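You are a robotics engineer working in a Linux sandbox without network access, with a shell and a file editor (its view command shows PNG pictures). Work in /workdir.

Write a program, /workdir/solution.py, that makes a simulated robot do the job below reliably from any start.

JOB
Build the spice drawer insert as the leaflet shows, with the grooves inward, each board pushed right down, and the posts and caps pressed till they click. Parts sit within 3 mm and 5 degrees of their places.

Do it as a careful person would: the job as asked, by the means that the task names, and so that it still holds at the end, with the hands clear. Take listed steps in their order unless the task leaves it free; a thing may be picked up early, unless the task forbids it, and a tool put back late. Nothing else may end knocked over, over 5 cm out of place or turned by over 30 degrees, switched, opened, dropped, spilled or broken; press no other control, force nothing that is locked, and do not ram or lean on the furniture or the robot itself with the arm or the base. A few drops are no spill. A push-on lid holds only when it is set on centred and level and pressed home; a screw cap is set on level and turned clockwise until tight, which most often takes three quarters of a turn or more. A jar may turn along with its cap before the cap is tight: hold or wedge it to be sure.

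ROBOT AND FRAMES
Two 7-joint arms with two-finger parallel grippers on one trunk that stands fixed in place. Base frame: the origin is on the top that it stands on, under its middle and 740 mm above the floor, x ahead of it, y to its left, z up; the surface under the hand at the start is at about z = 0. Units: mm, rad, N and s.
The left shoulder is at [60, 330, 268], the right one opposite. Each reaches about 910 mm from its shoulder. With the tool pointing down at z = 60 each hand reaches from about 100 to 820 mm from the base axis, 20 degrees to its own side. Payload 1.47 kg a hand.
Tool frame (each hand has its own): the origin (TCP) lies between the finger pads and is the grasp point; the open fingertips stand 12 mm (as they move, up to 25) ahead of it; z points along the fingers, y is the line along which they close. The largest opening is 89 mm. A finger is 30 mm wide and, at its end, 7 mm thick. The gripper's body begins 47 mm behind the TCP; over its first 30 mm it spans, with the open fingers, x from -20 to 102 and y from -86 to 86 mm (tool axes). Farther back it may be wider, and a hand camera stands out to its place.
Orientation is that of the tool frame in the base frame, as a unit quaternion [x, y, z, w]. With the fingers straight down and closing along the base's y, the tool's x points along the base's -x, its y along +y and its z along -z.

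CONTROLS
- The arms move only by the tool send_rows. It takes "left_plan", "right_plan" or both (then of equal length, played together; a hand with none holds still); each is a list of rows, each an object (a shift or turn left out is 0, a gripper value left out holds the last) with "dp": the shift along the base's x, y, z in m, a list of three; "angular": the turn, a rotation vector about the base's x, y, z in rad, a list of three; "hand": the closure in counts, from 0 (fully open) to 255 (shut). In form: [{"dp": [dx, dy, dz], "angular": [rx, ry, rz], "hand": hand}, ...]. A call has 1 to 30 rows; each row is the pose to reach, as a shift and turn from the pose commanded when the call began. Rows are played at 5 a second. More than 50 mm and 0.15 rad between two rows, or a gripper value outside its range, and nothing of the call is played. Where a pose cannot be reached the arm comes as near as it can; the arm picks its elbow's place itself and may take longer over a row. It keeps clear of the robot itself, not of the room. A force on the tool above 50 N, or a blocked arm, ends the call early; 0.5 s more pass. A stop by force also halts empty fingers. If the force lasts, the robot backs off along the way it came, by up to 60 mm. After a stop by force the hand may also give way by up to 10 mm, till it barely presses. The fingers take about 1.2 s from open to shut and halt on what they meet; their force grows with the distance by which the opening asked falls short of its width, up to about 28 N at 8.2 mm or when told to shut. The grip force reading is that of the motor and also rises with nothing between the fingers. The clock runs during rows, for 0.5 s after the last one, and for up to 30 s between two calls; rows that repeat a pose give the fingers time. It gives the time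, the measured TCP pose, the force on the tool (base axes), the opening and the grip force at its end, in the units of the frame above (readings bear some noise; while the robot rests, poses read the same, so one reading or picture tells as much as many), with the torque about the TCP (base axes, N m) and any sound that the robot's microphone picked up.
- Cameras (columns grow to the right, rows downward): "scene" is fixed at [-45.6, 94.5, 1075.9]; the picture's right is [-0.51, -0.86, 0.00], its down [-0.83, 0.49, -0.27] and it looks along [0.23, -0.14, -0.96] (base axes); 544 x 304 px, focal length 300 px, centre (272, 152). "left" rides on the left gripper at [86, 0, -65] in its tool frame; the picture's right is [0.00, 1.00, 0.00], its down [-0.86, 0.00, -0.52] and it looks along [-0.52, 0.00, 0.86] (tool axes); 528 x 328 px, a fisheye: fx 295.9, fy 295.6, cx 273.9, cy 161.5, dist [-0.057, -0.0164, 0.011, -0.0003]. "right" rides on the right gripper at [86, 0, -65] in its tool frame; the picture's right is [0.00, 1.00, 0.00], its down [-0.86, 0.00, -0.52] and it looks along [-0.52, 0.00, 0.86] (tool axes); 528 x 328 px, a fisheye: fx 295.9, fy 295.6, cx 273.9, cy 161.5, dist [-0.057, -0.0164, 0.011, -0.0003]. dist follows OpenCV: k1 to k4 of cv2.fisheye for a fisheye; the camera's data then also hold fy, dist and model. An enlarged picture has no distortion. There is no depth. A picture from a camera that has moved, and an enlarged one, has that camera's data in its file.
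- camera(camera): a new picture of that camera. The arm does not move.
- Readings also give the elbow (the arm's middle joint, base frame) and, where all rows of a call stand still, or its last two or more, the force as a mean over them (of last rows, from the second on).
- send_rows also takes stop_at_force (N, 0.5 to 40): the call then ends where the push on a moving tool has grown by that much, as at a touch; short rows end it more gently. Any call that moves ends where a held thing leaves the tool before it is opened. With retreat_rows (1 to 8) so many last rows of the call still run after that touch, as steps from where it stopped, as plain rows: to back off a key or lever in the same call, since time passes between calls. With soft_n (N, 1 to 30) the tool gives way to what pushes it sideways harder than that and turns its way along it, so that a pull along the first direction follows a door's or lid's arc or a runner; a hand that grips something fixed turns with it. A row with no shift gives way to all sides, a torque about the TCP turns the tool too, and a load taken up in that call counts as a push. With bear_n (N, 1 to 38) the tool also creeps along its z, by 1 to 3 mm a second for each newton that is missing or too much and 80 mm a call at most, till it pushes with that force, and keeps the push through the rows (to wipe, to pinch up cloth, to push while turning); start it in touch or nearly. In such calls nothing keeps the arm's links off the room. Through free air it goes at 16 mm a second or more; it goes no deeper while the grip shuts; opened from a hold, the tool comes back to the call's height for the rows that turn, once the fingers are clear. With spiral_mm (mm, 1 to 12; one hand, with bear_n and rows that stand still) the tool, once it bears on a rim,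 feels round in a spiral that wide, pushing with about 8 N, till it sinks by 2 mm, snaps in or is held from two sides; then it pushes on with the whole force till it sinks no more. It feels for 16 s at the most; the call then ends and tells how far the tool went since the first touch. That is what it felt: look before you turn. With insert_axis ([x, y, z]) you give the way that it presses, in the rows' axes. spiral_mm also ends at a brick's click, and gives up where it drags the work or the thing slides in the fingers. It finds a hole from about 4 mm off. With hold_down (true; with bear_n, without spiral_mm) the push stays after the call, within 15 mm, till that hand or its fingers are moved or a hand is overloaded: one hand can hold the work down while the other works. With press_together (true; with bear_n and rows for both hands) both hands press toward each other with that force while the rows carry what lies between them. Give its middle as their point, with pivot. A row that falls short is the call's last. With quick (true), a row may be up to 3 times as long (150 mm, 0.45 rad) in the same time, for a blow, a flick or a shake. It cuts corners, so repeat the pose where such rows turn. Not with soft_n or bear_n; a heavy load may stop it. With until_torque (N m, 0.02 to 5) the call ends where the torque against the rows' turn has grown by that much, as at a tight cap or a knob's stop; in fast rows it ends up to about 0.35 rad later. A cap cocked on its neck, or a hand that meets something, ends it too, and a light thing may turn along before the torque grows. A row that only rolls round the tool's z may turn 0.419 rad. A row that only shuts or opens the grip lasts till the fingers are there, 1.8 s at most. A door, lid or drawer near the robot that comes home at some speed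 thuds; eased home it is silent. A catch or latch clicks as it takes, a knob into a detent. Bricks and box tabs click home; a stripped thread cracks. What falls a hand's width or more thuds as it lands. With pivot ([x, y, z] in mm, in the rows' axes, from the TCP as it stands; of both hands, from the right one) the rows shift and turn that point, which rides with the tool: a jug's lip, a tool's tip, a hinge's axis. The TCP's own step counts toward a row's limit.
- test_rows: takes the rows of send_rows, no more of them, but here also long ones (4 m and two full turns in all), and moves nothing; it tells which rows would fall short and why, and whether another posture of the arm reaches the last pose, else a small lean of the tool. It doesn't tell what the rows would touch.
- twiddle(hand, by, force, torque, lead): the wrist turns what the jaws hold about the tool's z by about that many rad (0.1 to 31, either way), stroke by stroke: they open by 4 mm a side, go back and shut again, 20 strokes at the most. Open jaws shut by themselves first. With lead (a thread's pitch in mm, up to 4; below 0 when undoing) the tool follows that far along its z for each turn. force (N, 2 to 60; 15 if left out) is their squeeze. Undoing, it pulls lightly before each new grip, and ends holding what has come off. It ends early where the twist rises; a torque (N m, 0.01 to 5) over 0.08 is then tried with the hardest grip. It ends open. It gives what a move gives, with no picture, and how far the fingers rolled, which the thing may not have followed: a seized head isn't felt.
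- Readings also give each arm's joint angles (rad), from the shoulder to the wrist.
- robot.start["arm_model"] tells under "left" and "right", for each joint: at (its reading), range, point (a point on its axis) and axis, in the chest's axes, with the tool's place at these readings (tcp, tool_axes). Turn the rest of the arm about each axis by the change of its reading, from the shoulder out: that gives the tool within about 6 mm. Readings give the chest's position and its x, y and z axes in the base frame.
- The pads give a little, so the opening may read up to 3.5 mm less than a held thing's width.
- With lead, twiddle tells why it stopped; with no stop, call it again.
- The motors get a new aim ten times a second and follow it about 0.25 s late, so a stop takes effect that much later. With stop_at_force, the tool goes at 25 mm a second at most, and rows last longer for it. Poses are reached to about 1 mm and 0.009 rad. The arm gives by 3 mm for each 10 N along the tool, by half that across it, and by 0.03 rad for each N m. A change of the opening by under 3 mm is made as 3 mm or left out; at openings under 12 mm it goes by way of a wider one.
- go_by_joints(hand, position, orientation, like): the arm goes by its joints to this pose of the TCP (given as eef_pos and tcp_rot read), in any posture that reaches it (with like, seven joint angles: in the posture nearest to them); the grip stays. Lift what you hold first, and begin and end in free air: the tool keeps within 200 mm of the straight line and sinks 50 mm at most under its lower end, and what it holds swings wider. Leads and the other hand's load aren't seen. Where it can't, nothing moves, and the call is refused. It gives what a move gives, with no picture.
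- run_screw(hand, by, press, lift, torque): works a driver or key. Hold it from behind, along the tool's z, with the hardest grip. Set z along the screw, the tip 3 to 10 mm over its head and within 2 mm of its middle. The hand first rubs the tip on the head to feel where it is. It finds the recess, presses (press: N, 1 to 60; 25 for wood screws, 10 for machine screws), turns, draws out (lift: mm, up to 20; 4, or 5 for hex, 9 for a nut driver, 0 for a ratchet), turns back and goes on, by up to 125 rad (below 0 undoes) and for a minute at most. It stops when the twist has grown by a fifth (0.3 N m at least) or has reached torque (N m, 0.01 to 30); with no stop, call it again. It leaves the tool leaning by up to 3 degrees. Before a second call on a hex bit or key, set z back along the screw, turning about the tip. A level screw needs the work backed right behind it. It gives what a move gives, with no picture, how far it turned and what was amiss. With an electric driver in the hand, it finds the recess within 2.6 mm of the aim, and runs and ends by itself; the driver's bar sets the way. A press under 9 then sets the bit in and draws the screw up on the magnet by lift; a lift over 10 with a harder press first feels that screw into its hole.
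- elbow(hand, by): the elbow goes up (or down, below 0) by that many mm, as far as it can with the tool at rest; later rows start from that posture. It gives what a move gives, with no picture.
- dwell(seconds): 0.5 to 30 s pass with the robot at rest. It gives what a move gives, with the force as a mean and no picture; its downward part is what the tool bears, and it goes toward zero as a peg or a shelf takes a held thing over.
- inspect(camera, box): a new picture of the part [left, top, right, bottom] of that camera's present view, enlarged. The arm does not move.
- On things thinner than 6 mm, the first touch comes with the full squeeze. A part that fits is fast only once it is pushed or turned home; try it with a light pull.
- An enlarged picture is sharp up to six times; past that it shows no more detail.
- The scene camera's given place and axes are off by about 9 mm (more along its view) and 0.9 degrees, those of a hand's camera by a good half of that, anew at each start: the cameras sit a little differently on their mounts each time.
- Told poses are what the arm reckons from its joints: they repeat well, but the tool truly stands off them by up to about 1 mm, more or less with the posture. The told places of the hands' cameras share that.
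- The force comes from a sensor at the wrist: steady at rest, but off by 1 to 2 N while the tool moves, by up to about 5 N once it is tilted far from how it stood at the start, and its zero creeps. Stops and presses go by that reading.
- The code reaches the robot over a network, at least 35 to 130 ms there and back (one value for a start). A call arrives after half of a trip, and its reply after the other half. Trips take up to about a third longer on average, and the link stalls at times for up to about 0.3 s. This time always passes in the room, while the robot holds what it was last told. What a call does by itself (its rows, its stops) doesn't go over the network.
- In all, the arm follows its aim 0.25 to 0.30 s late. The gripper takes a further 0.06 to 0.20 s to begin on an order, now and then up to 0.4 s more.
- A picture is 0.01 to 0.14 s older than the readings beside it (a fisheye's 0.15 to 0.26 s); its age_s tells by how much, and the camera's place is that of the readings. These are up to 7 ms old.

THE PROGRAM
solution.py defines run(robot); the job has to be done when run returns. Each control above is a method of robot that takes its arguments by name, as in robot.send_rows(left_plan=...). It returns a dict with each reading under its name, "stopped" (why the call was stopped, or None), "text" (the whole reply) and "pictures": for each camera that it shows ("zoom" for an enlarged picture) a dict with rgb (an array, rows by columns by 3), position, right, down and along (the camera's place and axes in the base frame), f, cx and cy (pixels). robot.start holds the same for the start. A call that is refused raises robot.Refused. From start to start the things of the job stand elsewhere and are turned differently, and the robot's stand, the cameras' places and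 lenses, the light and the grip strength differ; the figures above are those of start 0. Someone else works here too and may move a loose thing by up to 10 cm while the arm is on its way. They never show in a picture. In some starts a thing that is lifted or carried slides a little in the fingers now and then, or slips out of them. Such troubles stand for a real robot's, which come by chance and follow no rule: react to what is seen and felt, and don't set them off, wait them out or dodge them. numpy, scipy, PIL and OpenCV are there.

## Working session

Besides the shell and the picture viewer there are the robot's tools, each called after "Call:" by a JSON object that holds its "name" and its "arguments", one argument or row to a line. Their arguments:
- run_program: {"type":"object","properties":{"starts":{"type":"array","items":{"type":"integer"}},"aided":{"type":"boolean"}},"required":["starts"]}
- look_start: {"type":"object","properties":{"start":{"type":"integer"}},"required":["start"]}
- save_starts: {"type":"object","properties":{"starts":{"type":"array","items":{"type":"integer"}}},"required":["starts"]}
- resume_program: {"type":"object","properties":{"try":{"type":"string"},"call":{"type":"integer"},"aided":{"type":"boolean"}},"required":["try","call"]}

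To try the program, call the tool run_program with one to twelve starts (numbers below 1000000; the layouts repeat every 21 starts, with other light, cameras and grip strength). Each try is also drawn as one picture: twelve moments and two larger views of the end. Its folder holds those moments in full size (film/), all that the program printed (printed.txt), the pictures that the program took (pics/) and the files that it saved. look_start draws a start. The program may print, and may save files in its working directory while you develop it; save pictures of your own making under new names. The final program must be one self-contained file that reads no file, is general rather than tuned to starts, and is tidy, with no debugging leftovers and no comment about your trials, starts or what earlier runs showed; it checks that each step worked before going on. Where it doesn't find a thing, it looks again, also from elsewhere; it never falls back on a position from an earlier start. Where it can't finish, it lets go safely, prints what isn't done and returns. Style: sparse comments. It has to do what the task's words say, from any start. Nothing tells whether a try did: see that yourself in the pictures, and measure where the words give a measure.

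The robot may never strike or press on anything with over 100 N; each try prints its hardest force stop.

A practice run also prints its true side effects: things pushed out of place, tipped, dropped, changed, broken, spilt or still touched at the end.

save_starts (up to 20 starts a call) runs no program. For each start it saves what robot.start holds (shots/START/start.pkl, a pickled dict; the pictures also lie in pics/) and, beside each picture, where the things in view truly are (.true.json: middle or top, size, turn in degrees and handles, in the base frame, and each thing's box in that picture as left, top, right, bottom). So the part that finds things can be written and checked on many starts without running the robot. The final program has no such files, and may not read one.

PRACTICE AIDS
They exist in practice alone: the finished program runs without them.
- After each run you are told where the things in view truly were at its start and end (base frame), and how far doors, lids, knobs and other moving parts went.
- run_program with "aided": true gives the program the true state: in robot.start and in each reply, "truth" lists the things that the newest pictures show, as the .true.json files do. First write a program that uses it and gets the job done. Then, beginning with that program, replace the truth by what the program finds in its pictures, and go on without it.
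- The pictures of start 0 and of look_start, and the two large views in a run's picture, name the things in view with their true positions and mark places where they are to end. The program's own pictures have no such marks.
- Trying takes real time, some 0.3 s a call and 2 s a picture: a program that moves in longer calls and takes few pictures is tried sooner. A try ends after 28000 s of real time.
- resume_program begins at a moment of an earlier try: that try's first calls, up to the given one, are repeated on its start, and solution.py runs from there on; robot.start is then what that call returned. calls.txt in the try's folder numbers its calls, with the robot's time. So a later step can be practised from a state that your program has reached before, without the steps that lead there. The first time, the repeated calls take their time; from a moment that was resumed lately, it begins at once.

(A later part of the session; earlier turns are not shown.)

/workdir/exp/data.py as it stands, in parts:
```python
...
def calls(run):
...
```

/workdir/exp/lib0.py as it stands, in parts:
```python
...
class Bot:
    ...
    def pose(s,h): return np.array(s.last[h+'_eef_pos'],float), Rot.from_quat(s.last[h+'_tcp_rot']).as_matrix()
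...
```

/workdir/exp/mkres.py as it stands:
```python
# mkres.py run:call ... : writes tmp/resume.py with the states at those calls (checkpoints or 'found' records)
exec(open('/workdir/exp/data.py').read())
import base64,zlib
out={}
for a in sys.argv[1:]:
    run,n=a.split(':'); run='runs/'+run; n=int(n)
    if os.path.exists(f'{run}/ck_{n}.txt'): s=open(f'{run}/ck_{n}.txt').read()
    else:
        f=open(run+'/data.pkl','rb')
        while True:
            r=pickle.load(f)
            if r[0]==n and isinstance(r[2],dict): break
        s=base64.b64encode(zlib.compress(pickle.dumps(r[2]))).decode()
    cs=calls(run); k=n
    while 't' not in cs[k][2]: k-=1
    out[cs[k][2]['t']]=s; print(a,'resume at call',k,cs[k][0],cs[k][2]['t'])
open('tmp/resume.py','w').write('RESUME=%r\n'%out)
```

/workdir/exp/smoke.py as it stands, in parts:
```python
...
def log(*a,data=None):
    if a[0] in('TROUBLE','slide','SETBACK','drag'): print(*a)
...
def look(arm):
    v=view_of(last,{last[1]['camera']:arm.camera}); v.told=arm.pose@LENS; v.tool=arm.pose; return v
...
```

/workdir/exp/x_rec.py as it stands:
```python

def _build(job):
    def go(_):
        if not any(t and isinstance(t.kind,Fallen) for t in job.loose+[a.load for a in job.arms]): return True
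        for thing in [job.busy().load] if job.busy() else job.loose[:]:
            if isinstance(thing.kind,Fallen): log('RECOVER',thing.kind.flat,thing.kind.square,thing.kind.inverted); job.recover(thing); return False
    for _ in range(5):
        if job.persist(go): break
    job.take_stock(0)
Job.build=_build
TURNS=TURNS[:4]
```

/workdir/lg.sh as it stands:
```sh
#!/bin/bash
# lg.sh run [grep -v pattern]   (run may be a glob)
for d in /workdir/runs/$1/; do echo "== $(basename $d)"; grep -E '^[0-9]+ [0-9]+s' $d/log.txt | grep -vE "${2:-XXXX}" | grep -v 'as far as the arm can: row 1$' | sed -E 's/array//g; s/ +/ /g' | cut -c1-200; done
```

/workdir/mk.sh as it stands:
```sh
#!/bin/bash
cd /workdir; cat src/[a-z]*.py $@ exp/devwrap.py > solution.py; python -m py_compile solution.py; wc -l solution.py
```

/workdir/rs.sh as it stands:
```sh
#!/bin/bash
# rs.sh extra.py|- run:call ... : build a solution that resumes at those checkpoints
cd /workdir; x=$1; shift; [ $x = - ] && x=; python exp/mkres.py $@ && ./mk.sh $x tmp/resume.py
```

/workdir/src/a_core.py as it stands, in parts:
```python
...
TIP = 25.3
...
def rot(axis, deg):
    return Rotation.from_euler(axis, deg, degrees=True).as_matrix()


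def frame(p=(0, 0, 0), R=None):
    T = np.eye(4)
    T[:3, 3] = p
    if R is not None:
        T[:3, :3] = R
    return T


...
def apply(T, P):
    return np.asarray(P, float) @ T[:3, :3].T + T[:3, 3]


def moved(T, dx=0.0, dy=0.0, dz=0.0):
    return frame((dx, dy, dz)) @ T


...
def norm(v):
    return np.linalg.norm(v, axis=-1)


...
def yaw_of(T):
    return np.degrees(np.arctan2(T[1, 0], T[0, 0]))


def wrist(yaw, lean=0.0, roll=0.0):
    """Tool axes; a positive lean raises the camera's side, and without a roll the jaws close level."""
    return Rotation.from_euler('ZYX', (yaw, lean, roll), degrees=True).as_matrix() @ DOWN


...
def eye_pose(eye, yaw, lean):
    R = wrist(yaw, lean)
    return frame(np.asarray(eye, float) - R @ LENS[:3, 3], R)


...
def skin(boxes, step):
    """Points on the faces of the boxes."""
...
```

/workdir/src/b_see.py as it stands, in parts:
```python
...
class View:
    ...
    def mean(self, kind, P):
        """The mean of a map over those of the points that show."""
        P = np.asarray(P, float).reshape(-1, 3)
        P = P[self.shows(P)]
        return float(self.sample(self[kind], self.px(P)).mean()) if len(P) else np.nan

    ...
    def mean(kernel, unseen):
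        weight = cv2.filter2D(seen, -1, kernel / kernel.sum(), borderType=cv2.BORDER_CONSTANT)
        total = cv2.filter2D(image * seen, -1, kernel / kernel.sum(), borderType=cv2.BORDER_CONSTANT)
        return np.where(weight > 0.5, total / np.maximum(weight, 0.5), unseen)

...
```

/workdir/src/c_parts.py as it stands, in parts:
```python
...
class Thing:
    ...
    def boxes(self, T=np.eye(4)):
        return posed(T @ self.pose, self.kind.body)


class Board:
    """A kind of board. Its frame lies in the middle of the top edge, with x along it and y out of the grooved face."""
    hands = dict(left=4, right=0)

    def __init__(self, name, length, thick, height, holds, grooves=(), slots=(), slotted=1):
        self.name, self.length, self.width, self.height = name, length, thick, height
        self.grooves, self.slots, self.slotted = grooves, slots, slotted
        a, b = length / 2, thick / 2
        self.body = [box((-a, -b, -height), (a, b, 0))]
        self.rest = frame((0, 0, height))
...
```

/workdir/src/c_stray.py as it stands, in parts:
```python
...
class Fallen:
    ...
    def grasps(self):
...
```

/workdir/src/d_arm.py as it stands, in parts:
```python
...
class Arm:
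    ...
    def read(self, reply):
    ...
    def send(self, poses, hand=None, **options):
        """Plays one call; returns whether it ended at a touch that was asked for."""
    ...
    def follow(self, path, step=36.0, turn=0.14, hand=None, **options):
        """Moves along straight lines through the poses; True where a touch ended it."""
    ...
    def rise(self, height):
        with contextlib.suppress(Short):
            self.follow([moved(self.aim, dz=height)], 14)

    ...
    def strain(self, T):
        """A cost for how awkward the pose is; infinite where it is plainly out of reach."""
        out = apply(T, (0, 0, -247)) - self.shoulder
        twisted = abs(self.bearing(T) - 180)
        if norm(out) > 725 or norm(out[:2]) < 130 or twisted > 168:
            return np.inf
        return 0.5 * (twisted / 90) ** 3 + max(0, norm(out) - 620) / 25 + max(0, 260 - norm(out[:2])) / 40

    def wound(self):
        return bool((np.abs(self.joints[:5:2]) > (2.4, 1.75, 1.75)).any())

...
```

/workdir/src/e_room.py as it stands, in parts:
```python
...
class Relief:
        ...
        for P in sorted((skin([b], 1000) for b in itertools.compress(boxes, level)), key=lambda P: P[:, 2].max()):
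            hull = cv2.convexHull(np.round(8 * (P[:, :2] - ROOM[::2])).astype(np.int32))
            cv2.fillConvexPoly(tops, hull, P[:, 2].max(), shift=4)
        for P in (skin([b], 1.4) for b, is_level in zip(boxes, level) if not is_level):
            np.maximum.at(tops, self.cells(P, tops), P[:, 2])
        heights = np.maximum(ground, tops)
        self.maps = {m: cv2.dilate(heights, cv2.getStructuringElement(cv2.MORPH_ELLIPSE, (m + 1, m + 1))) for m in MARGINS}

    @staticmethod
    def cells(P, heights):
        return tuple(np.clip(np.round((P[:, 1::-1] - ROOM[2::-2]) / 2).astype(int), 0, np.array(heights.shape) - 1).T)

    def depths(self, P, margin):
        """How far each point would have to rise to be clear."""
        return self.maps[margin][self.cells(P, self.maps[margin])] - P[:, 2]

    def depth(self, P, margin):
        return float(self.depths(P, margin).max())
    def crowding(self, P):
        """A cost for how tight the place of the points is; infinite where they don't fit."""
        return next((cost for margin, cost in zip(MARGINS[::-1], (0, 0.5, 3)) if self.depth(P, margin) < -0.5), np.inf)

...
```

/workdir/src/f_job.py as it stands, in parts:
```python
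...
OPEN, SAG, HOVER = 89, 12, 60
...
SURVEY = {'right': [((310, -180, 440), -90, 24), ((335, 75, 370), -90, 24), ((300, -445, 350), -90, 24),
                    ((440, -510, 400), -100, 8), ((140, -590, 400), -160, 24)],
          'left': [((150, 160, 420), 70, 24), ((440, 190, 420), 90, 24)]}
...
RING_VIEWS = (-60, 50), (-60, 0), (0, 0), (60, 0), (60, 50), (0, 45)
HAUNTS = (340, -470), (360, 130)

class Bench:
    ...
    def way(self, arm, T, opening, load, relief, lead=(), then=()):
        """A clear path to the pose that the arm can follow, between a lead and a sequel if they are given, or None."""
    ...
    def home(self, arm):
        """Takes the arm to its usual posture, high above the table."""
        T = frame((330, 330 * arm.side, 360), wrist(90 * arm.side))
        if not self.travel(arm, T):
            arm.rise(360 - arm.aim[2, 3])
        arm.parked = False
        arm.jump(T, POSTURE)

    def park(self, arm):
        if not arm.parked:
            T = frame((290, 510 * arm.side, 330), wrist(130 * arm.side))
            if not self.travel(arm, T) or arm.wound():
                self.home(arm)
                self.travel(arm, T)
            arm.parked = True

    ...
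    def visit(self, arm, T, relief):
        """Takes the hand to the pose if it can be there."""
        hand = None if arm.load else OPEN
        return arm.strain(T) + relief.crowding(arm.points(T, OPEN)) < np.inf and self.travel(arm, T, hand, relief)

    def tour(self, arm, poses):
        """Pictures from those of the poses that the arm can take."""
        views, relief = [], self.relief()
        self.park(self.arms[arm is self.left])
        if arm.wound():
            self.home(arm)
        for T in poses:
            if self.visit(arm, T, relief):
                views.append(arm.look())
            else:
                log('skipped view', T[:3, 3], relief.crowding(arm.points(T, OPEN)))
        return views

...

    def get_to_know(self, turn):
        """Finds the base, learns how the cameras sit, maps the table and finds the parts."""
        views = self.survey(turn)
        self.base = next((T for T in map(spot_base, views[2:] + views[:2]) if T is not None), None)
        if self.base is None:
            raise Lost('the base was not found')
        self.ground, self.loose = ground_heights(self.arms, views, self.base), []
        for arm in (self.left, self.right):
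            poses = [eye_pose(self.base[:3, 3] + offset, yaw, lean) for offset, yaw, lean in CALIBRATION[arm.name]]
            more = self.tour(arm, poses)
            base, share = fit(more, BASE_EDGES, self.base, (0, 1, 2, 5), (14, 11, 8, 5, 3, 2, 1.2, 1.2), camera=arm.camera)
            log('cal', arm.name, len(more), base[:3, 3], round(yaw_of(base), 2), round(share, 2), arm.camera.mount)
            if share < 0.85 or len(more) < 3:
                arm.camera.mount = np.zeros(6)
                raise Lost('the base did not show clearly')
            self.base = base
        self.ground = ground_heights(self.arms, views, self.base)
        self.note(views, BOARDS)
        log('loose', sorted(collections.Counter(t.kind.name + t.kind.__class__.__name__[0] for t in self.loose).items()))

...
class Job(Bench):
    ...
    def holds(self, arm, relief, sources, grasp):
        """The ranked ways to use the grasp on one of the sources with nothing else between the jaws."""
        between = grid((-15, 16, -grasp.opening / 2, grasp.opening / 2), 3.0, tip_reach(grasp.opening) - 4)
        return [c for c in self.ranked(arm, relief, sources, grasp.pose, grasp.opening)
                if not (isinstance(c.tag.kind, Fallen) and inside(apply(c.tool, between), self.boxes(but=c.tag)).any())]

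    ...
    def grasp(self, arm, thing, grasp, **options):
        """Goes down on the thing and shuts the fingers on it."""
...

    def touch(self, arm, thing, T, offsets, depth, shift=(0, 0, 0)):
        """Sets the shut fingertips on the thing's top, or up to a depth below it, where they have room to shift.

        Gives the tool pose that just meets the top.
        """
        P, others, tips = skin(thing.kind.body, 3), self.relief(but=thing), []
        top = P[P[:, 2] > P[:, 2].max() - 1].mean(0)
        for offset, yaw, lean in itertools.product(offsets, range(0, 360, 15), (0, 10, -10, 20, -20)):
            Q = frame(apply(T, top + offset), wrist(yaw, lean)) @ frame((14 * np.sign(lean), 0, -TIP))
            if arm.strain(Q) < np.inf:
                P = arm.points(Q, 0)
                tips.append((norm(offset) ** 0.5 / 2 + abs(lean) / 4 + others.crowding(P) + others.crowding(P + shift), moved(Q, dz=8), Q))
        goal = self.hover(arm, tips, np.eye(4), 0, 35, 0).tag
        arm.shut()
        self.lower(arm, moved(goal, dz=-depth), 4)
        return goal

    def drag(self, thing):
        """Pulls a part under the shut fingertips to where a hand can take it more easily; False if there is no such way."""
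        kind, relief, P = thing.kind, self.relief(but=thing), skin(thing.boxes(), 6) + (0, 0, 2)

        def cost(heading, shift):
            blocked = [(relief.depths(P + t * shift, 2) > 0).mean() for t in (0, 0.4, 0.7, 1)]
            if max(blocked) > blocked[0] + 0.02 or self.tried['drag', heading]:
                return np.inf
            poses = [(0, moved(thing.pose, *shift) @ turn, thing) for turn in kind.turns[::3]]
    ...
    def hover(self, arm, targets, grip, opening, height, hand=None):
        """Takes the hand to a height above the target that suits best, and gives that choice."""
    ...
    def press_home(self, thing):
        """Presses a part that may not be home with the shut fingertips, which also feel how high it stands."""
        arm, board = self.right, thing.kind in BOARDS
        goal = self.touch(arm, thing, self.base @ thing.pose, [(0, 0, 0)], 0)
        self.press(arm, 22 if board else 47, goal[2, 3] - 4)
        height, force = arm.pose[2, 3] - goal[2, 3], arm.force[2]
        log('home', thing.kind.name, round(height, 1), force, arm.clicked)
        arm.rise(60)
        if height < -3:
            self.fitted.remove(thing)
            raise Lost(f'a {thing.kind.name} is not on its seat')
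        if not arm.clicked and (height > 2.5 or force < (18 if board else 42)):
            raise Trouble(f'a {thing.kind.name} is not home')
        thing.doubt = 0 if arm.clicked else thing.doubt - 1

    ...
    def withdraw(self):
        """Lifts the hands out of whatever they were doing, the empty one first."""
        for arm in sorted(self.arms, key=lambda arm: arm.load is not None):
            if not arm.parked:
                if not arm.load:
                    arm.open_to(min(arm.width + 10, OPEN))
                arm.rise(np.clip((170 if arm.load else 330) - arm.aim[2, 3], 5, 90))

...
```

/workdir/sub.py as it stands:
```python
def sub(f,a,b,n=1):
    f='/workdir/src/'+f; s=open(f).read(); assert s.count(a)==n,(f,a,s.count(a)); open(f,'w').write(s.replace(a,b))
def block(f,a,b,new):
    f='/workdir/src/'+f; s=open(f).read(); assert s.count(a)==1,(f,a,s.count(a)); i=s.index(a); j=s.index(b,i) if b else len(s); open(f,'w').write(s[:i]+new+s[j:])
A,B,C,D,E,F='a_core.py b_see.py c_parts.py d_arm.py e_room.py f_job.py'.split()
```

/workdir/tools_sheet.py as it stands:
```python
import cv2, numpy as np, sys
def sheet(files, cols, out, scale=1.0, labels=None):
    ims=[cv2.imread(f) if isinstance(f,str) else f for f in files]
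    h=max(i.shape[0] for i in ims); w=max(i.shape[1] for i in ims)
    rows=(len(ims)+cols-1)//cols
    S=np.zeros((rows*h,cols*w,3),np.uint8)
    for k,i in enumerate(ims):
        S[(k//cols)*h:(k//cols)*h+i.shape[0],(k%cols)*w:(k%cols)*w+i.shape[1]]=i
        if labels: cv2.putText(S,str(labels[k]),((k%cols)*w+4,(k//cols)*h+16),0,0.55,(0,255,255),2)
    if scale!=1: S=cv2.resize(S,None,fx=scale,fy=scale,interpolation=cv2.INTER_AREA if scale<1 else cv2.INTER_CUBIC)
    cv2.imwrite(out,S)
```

```bash
cd /workdir; ./lg.sh 037_start8 'track|held|in hand|align|skipped|base |slots|loose' | head -50; ./lg.sh 038_start4 'track|held|in hand|align|skipped|base |slots|loose' | head -50
```

```text
== 037_start8
160 0s RECOVER False False False
160 0s drag long divider [310.83 106.55 -0.53] 0.07628835403316248 180 [60. 0.11 0. ]
167 227s lower 9.6 [-0.1 0.1 0.7] [ 0.03 -0.03 -0.01] False
172 233s plan left long divider 0 [2. 0.5 0. ] [490. 112.] [-180. 0. -0.] [-180. 0. -0.]
176 238s measure -0.12 -0.03 (([ 5.31, -0.33, 0.01]), ([ 0., 0., -0.]))
176 238s SETBACK a long divider is not where it was
209 275s missing {'long divider': 1} [489.88 112.01]
235 311s spot long divider 15 [0.47, 0.48, 0.47, 0.41, 0.26]
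235 311s found long divider 0.47 [317.53 108.89 29.79] 0 tilt 50
235 311s RECOVER True False False
235 311s drag long divider [317.32 108.89 11.91] -0.37001958993054074 0 [60. -0.26 0. ]
240 334s lower 11.2 [-0.3 -0.4 1.1] [ 0.04 -0.05 -0.02] False
245 340s plan left long divider 0 [1.8 0.5 0. ] [467. 108.] [180. -1. -0.] [180. -1. -0.]
249 344s measure -0.11 0.07 (([ 6.67, -0.65, -0.08]), ([ 0., -0., 0.]))
249 344s SETBACK a long divider is not where it was
286 390s missing {'long divider': 1} [466.79 108.15]
312 426s spot long divider 19 [0.49, 0.49, 0.49, 0.42, 0.49]
312 426s found long divider 0.5 [324.3 106.9 30.11] 180 tilt 45
312 426s RECOVER False False False
312 426s drag long divider [324.39 106.9 -0.41] -0.7191290623035458 150 [ 21.64 -12.51 0. ]
317 450s lower 9.4 [ 0.1 -0.2 -0.2] [0.02 0.01 0. ] False
325 461s plan right long divider 0 [3. 3.1 0.1] [465. 99.] [180. 0. 0.] [180. 0. 0.]
330 468s measure -0.21 0.04 (([-7.74, 5.81, -0.02]), ([-0. , 0. , 0.01]))
330 468s SETBACK a long divider is not where it was
360 505s missing {'post': 1, 'long divider': 1} [464.48 98.48]
386 539s spot long divider 15 [0.47, 0.47, 0.48, 0.49, 0.45]
386 539s found long divider 0.47 [324.97 109.04 30.55] 0 tilt 50
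386 539s missing {'post': 1} [ 250.8 -187.47]
406 574s missing {'post': 1} (340, -470)
422 590s missing {'post': 1} (360, 130)
450 622s RECOVER True False False
450 622s drag long divider [324.66 109.04 12.72] 0.9169418727105341 330 [ 51.77 -30.33 0. ]
456 642s lower 10.0 [-0.5 0.4 0.5] [ 0.01 -0.05 -0.01] False
461 648s plan left long divider 0 [2.8 0.5 0. ] [466. 78.] [180. -1. 0.] [180. -1. 0.]
465 653s measure -0.72 -0.37 (([-7.05, -3.51, 0.12]), ([ 0., -0., 0.]))
465 653s SETBACK a long divider is not where it was
465 653s TROUBLE a long divider is not where it was
469 660s real 591 s, cpu 102 s
== 038_start4
296 0s RECOVER False False False
296 0s drag long side [309.17 34.89 3.62] -0.9861026323483373 150 [ 51.98 -29.97 0. ]
303 408s lower 9.2 [-0.5 -0.3 2.6] [0.04 0.05 0. ] False
308 414s plan left long side 0 [1. 3.1 0.1] [361. 12.] [-180. 0. -0.] [-180. 0. -0.]
312 418s measure -0.45 -0.19 (([-2.39, 9.27, -0. ]), ([-0. , -0. , 0.02]))
312 418s SETBACK a long side is not where it was
344 455s missing {'long side': 1} [361.15 12.07]
365 486s spot long side 19 [0.51, 0.41, 0.43, 0.43, 0.21]
365 486s found long side 0.52 [309.83 34.83 34.19] 0 tilt 37
365 486s RECOVER False False False
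365 486s drag long side [309.67 34.83 3.51] -0.29991982620852764 210 [-52. -29.94 0. ]
372 516s lower 9.4 [ 0.2 -0.7 1.2] [0.1 0.07 0. ] False
377 522s plan left long side 0 [1.8 0.7 0.1] [172. 12.] [180. -0. -0.] [180. -0. -0.]
381 526s measure -0.28 -0.14 (([ 3.78, 14.07, -0.02]), ([-0. , 0. , -0.02]))
381 526s SETBACK a long side is not where it was
414 565s missing {'long side': 1} [172.55 12.52]
431 599s spot long side 13 [0.42, 0.42, 0.41, 0.26, 0.25]
431 599s found long side 0.42 [308.52 40.47 39.67] 0 tilt 46
431 599s RECOVER True False False
431 599s drag long side [308.61 40.47 17.75] -10.920311370272444 300 [ 30.04 -51.94 0. ]
438 627s lower 6.3 [ 0.3 -0.3 1.4] [0.12 0.14 0. ] False
443 633s plan left long side 0 [2. 0.6 0.1] [339. -11.] [-180. 0. 0.] [-180. 0. 0.]
447 637s measure -0.46 -0.27 (([ -1.95, -11.04, -0.01]), ([-0., 0., 0.]))
447 637s SETBACK a long side is not where it was
475 670s missing {'post': 2, 'long side': 1} [338.3 -11.16]
492 701s spot long side 27 [0.56, 0.55, 0.48, 0.2, 0.21]
492 701s found long side 0.56 [308.48 34.61 33.98] -180 tilt 37
492 701s missing {'post': 2} [ 290.57 -166.18]
512 738s missing {'post': 2} (340, -470)
528 756s missing {'post': 2} (360, 130)
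555 785s RECOVER False False False
555 785s drag long side [308.38 34.61 3.27] -0.8119966790779023 30 [-51.96 -30. 0. ]
560 801s lower 9.4 [ 0.6 -1.2 1.5] [0.14 0.1 0. ] False
569 815s plan left long side 0 [1.2 3.1 0.1] [285. 12.] [-180. -0. 0.] [-180. -0. 0.]
573 820s measure -0.7 -0.64 (([ 2.53, 0.12, -0.01]), ([0. , 0. , 0.03]))
573 820s SETBACK a long side is not where it was
573 820s TROUBLE a long side is not where it was
577 827s real 525 s, cpu 110 s
```

View /workdir/runs/037_start8/film.png

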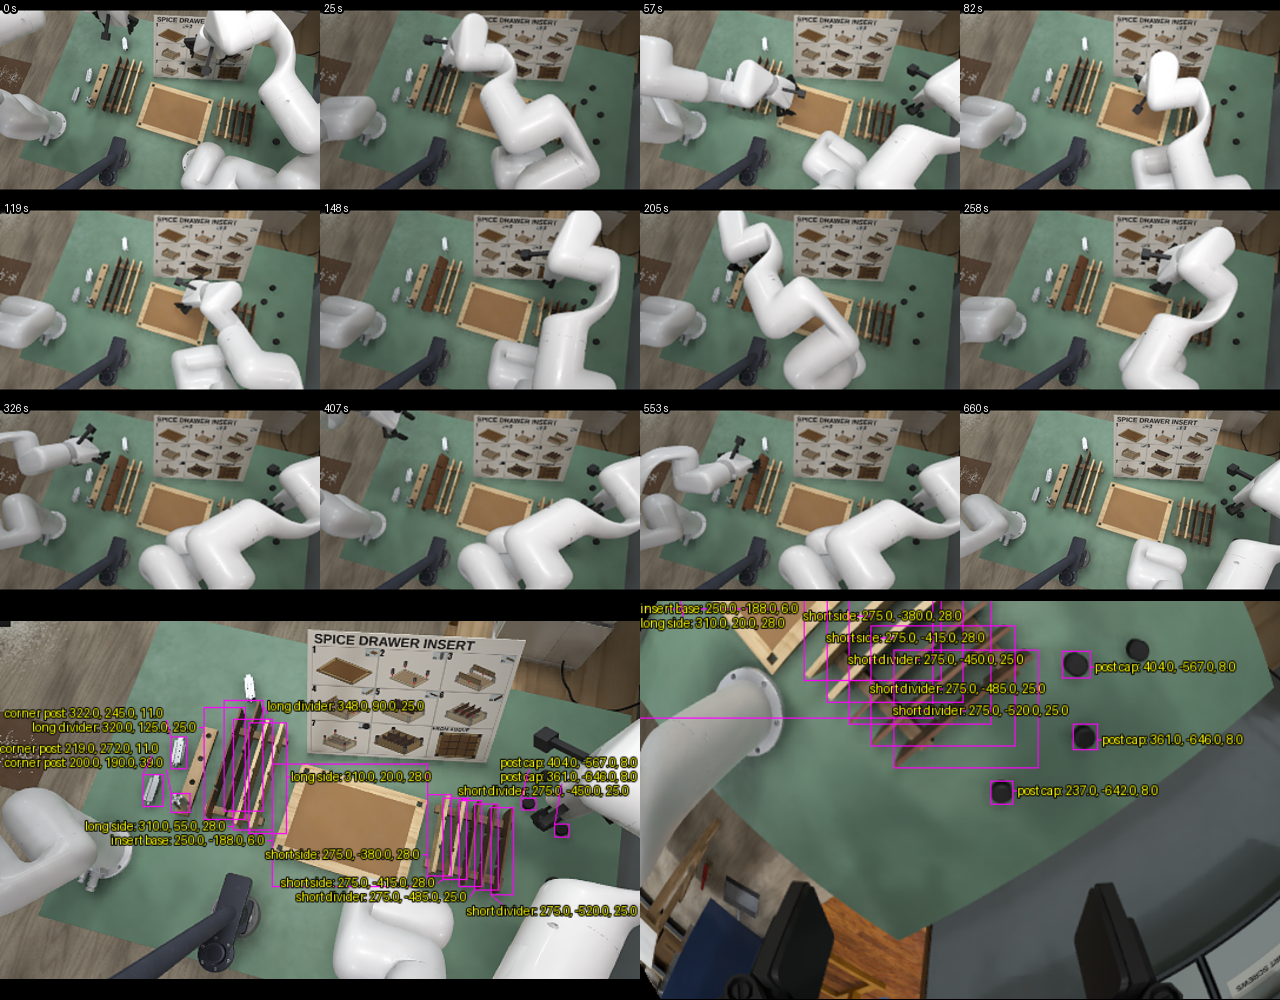

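```bash
cd /workdir && ./lg.sh 038_start4 | awk '$1>=447 && $1<=492' | cut -c1-150; awk '$1>=447 && $1<=476' runs/038_start4/calls.txt | grep -c camera; python - <<'E'
exec(open('/workdir/exp/data.py').read())
cs=calls('runs/038_start4')
print([(n,c[1]['camera']) for n,c in enumerate(cs) if c[0]=='camera'])
E
```

```text
447 637s measure -0.46 -0.27 (([ -1.95, -11.04, -0.01]), ([-0., 0., 0.]))
447 637s SETBACK a long side is not where it was
449 640s skipped view [150. 212.47 325.92] 0
475 670s base [ 0.06 -0.2 0. ] -0.0 [1.0]
475 670s missing {'post': 2, 'long side': 1} [338.3 -11.16]
475 670s skipped view [203.59 -32.24 203.67] inf
488 696s skipped view [ 423.91 -117.29 203.67] inf
492 701s spot long side 27 [0.56, 0.55, 0.48, 0.2, 0.21]
492 701s slots 
492 701s found long side 0.56 [308.48 34.61 33.98] -180 tilt 37
492 701s missing {'post': 2} [ 290.57 -166.18]
6
[(312, 'left'), (318, 'left'), (322, 'left'), (328, 'right'), (332, 'right'), (336, 'right'), (340, 'right'), (344, 'right'), (349, 'right'), (353, 'right'), (357, 'right'), (361, 'right'), (381, 'left'), (388, 'left'), (392, 'left'), (398, 'right'), (402, 'right'), (406, 'right'), (410, 'right'), (414, 'right'), (419, 'right'), (423, 'right'), (427, 'right'), (431, 'right'), (447, 'left'), (453, 'left'), (459, 'right'), (463, 'right'), (467, 'right'), (471, 'right'), (475, 'right'), (480, 'right'), (484, 'right'), (488, 'right'), (492, 'right'), (496, 'right'), (500, 'right'), (504, 'right'), (508, 'right'), (512, 'right'), (524, 'right'), (528, 'right'), (534, 'left'), (538, 'left'), (542, 'left'), (546, 'left'), (550, 'left'), (555, 'left'), (573, 'left')]
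```

```bash
cd /workdir && cat > tmp/ed2.py <<'E'
from sub import *
block(F,"    def tour(self, arm, poses):","    def get_to_know",'''    def tour(self, arm, poses, insist=False):
        """Pictures from those of the poses that the arm can take, if it is to insist also by way of its home."""
        views, relief = [], self.relief()
        self.park(self.arms[arm is self.left])
        if arm.wound():
            self.home(arm)
        for T in poses:
            there = self.visit(arm, T, relief)
            if insist and not there:
                self.home(arm)
                there = self.visit(arm, T, relief)
            if there:
                views.append(arm.look())
            else:
                log('skipped view', T[:3, 3], relief.crowding(arm.points(T, OPEN)))
        return views

    def survey(self, turn):
        return [view for arm in (self.left, self.right) for view in self.tour(
            arm, [eye_pose(eye, yaw + turn, lean) for eye, yaw, lean in SURVEY[arm.name]], True)]

''')
sub(F,"HAUNTS = (340, -470), (360, 130)","HAUNTS = (340, -470), (360, 130), (230, 250)")
block(F,"    def touch(self, arm, thing, T, offsets","        goal = self.hover(arm, tips",'''    def touch(self, arm, thing, points, depth, shift=(0, 0, 0)):
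        """Takes the shut fingertips to a point on the thing, or up to a depth below it, with room for the shift.

        Gives the tool pose that has them at that point.
        """
        others, tips = self.relief(but=thing), []
        for (k, point), yaw, lean in itertools.product(enumerate(points), range(0, 360, 15), (0, 10, -10, 20, -20)):
            T = frame(point, wrist(yaw, lean)) @ frame((14 * np.sign(lean), 0, -TIP))
            if arm.strain(T) < np.inf:
                P = arm.points(T, 0)
                tips.append((k / 2 + abs(lean) / 4 + others.crowding(P) + others.crowding(P + shift), moved(T, dz=8), T))
''')
block(F,"    def drag(self, thing):","    @staticmethod\n    def room",'''    def ways_out(self, thing, headings, lengths):
        """The shifts, by their headings from the thing's own, that nothing blocks; first those after which it is best taken."""
        kind, relief, P, ways = thing.kind, self.relief(but=thing), skin(thing.boxes(), 6) + (0, 0, 2), []
        for heading, length in itertools.product(headings, lengths):
            shift = rot('z', yaw_of(thing.pose) + heading) @ (length, 0, 0)
            blocked = [(relief.depths(P + t * shift, 2) > 0).mean() for t in (0, 0.4, 0.7, 1)]
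            if max(blocked) < blocked[0] + 0.03:
                poses = [(0, moved(thing.pose, *shift) @ turn, thing) for turn in kind.turns[::3]]
                ease = min((choice.cost + grasp.cost for arm, grasp in itertools.product(self.arms, kind.grasps[::1 + len(kind.grasps) // 50])
                            for choice in self.holds(arm, relief, poses, grasp)), default=30)
                room = min(self.room(thing.pose[:3, 3] + shift, relief), 150)
                ways.append((ease - room / 10 + length / 30 + 8 * self.tried['drag', heading], heading, shift))
        return [way[1:] for way in sorted(ways, key=lambda way: way[0])]

    def drag(self, thing):
        """Moves a part with the shut fingertips to where a hand can take it more easily; False if there is no such way.

        What lies flat is pulled along under them, and a board that stands or leans is pushed by its end.
        """
        kind, (middle, half) = thing.kind, thing.boxes()[0]
        pushed = not isinstance(kind, Small) and not (isinstance(kind, Fallen) and kind.flat and kind.square)
        ways = self.ways_out(thing, (0, 180), (65,)) if pushed else self.ways_out(thing, range(0, 360, 30), (25, 60))
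        arms = sorted(self.arms, key=lambda arm: abs(norm(middle[:3, 3] - arm.shoulder) - 480))
        for (heading, shift), arm in itertools.product(ways[:3] if self.tried['drag'] < 5 else [], arms):
            if pushed:
                points = apply(middle, [((half[0] + 22) * (1 if heading else -1), 0, z) for z in (0, -8, 8, -15, 15)])
            else:
                points = apply(thing.pose, summit(kind) + [(x * half[0], y, 0) for x in (0, 0.5, -0.5) for y in (0, 4, -4)])
            try:
                self.touch(arm, thing, points, -2 if pushed else 10, shift * (1 + 0.1 * pushed))
            except Trouble:
                self.withdraw()
                continue
            log('drag', kind.name, thing.pose[:3, 3], pushed, heading, shift)
            self.tried.update(['drag', ('drag', heading)])
            with contextlib.suppress(Short):
                if pushed:
                    arm.follow([moved(arm.aim, *(1.1 * shift))], 5, stop_at_force=12)
                else:
                    arm.send([arm.aim] * 2, bear_n=8)
                    arm.follow([moved(arm.aim, *shift)], 4, bear_n=8)
            log('dragged', arm.pose[:3, 3], arm.force)
            arm.follow([moved(arm.aim, *(-0.05 * shift * pushed + (0, 0, 5)))])
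            arm.rise(55)
            thing.pose = moved(thing.pose, *shift)
            return True
        return False

''')
sub(F,"goal = self.touch(arm, thing, self.base @ thing.pose, [(0, 0, 0)], 0)","goal = self.touch(arm, thing, apply(self.base @ thing.pose, [summit(thing.kind)]), 0)")
sub(C,'''class Board:
''','''def summit(kind):
    """The middle of the top of a part, in its own frame."""
    P = skin(kind.body, 3)
    return P[P[:, 2] > P[:, 2].max() - 1].mean(0)


class Board:
''')
E
PYTHONPATH=. python tmp/ed2.py && (timeout 250 python -u exp/smoke.py runs/024_start9 82 70 2>&1 | tail -n 8) && ./rs.sh exp/x_rec.py 036_start8:160 036_start4:296
```

```text
drag cap [ 288. -654.    0.] False 30 [21.65 12.5   0.  ]
drag long divider [ 314.75 -188.46   11.32] True 0 [-17.03  62.73   0.  ]
drag True True
hand over
ok 17 738 calls 12 s
036_start8:160 resume at call 155 dwell 213.3
036_start4:296 resume at call 295 dwell 395.2
2135 solution.py
```

Call:
{"name": "resume_program", "arguments": {
  "try": "036_start8",
  "call": 155,
  "aided": true
}}

```text
start 8: the program ran to its end; ended at 405 s after 135 calls; force stops 0; side effects: none; picture: runs/039_start8/film.png
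truly, at the start (base frame, mm): insert base middle [250.0, -188.0, 6.0], turned -93.0 degrees; long side middle [310.0, 55.0, 28.0], turned 0.0 degrees; short side middle [275.0, -380.0, 28.0], turned 0.0 degrees; long divider middle [310.0, 125.0, 25.0], turned 0.0 degrees; long side middle [310.0, 20.0, 28.0], turned 0.0 degrees; short side middle [275.0, -415.0, 28.0], turned -180.0 degrees; long divider middle [310.0, 90.0, 25.0], turned 0.0 degrees; short divider middle [275.0, -450.0, 25.0], turned 0.0 degrees; short divider middle [275.0, -485.0, 25.0], turned 0.0 degrees; short divider middle [275.0, -520.0, 25.0], turned 0.0 degrees; corner post middle [200.0, 190.0, 39.0], turned -90.0 degrees; post cap middle [237.0, -642.0, 8.0], turned -116.0 degrees; corner post middle [219.0, 272.0, 11.0], turned -13.0 degrees; post cap middle [361.0, -646.0, 8.0], turned 80.0 degrees; corner post middle [322.0, 245.0, 11.0], turned -6.0 degrees; post cap middle [404.0, -567.0, 8.0], turned -125.0 degrees
truly, at the end (base frame, mm): insert base middle [250.0, -188.0, 6.0], turned -93.0 degrees; long side middle [310.0, 55.0, 28.0], turned 0.0 degrees; short side middle [275.0, -380.0, 28.0], turned 0.0 degrees; long divider middle [313.0, 125.0, 25.0], turned 0.0 degrees; long side middle [310.0, 20.0, 28.0], turned 0.0 degrees; short side middle [275.0, -415.0, 28.0], turned -180.0 degrees; long divider middle [457.0, 261.0, 25.0], turned -30.0 degrees; short divider middle [275.0, -450.0, 25.0], turned 0.0 degrees; short divider middle [275.0, -485.0, 25.0], turned 0.0 degrees; short divider middle [275.0, -520.0, 25.0], turned 0.0 degrees; corner post middle [200.0, 190.0, 39.0], turned -90.0 degrees; post cap middle [237.0, -642.0, 8.0], turned -116.0 degrees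; corner post middle [219.0, 272.0, 11.0], turned -13.0 degrees; post cap middle [361.0, -646.0, 8.0], turned 80.0 degrees; corner post middle [322.0, 245.0, 11.0], turned -6.0 degrees; post cap middle [404.0, -567.0, 8.0], turned -125.0 degrees
setback: a long divider is not where it was
not fitted: 4 x post, 2 x long side, 2 x short side, 2 x long divider, 3 x short divider, 4 x cap
```

Call:
{"name": "resume_program", "arguments": {
  "try": "036_start4",
  "call": 295,
  "aided": true
}}

```text
start 4: the program ran to its end; ended at 594 s after 126 calls; force stops 0; side effects: none; picture: runs/040_start4/film.png
truly, at the start (base frame, mm): insert base middle [290.0, -166.0, 6.0], turned -95.0 degrees; long side middle [310.0, 55.0, 28.0], turned 0.0 degrees; short side middle [275.0, -380.0, 28.0], turned 0.0 degrees; long divider middle [310.0, 125.0, 25.0], turned 0.0 degrees; long side middle [310.0, 20.0, 28.0], turned 0.0 degrees; short side middle [275.0, -415.0, 28.0], turned -180.0 degrees; long divider middle [310.0, 90.0, 25.0], turned 0.0 degrees; short divider middle [275.0, -450.0, 25.0], turned 0.0 degrees; short divider middle [275.0, -485.0, 25.0], turned 0.0 degrees; short divider middle [275.0, -520.0, 25.0], turned 0.0 degrees; corner post middle [18.0, 159.0, 11.0], turned 77.0 degrees; post cap middle [77.0, -614.0, 8.0], turned 42.0 degrees; corner post middle [156.0, 278.0, 11.0], turned -117.0 degrees; post cap middle [157.0, -612.0, 8.0], turned -8.0 degrees; corner post middle [309.0, 255.0, 11.0], turned -97.0 degrees; post cap middle [298.0, -697.0, 8.0], turned 79.0 degrees
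truly, at the end (base frame, mm): insert base middle [290.0, -166.0, 6.0], turned -95.0 degrees; long side middle [308.0, 55.0, 28.0], turned 0.0 degrees; short side middle [275.0, -380.0, 28.0], turned 0.0 degrees; long divider middle [310.0, 125.0, 25.0], turned 0.0 degrees; long side middle [500.0, 260.0, 28.0], turned -60.0 degrees; short side middle [275.0, -415.0, 28.0], turned -180.0 degrees; long divider middle [310.0, 90.0, 25.0], turned 0.0 degrees; short divider middle [275.0, -450.0, 25.0], turned 0.0 degrees; short divider middle [420.0, -381.0, 25.0], turned -90.0 degrees; short divider middle [275.0, -520.0, 25.0], turned 0.0 degrees; corner post middle [18.0, 159.0, 11.0], turned 77.0 degrees; post cap middle [77.0, -614.0, 8.0], turned 42.0 degrees; corner post middle [156.0, 278.0, 11.0], turned -117.0 degrees; post cap middle [157.0, -612.0, 8.0], turned -8.0 degrees; corner post middle [309.0, 255.0, 11.0], turned -97.0 degrees; post cap middle [298.0, -697.0, 8.0], turned 79.0 degrees
truly, parts that move: red caps bin turns from 0 (shut) to 42 (open) degrees: -0 at the start, -0 to -0 on the way, -0 at the end; spare dowels bin turns from 0 (shut) to 42 (open) degrees: -0 at the start, -0 to -0 on the way, -0 at the end
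setback: a long side is not where it was
not fitted: 4 x post, 2 x long side, 2 x short side, 2 x long divider, 3 x short divider, 4 x cap
```

```bash
cd /workdir && ./lg.sh 039_start8 'track|held|in hand|align|skipped|base |slots|loose|press' | head -30; ./lg.sh 040_start4 'track|held|in hand|align|skipped|base |slots|loose|press' | head -30
```

```text
== 039_start8
160 0s RECOVER False False False
168 228s lower -2.1 [-0.4 0. -0.2] [ 0.01 -0.06 0. ] False
168 228s drag long divider [310.83 106.55 -0.53] True 180 [65. 0.11 0. ]
169 231s dragged [227.42 100.24 49.3 ] [-1.1 -2. 0.5]
173 233s plan left long divider 0 [1.8 0.5 0. ] [465. 112.] [-180. 0. -0.] [-180. 0. -0.]
177 238s measure -0.04 0.02 (([ 4.28, -0.27, 0.01]), ([ 0., 0., -0.]))
177 238s SETBACK a long divider is not where it was
209 273s missing {'long divider': 1} [465.06 111.95]
235 309s spot long divider 18 [0.46, 0.46, 0.43, 0.43, 0.34]
235 309s found long divider 0.46 [358.69 106.46 27.57] -180 tilt 45
235 309s RECOVER False False False
237 309s plan left long divider 0 [2. 0.5 0. ] [476. 112.] [-180. 4. 0.] [-180. 4. 0.]
241 329s measure 0.34 0.39 (([ 0.08, -0.23, 0.01]), ([ 0. , 0. , -0.01]))
246 336s grip long divider 27.8 10.0 [ -0.97 -10.17 1.98] [ 3.1 -16. -2.2]
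251 343s lower 9.7 [-0.1 0.5 0.5] [-0.01 -0.05 0. ] False
295 405s real 233 s, cpu 42 s
== 040_start4
296 0s RECOVER False False False
301 403s lower -2.2 [-0.6 0.6 -0.3] [-0.1 -0.08 0.02] False
301 403s drag long side [309.17 34.89 3.62] True 0 [-65. -0.04 0. ]
302 406s dragged [387.54 25.37 61.63] [-0.8 0.7 -0.6]
308 415s plan left long side 0 [4.2 0.7 0.2] [159. 42.] [-180. -15. 0.] [-180. -15. 0.]
313 422s measure -0.06 -0.04 (([-2.69, -0.02, -0.01]), ([-0., 0., 0.]))
313 422s SETBACK a long side is not where it was
345 458s missing {'long side': 1} [159.1 41.57]
362 490s spot long side 14 [0.49, 0.47, 0.46, 0.24, 0.18]
362 490s found long side 0.49 [270.31 34.26 31.34] 180 tilt 37
362 490s RECOVER False False False
366 511s plan left long side 0 [2. 0.7 0.2] [158. 42.] [180. -3. -0.] [180. -3. -0.]
371 518s measure 0.23 0.24 (([-0.2 , -0.65, 0.01]), ([-0., 0., -0.]))
376 525s grip long side 25.4 14.0 [-0.01 -9.22 4.19] [ -3.1 -13.5 2.8]
381 535s lower 12.1 [ 0.5 -0.6 0.2] [0.13 0.14 0. ] False
422 594s real 224 s, cpu 44 s
```

```bash
cd /workdir && ./mk.sh && cp -r src old/src_041
```

```text
2123 solution.py
```

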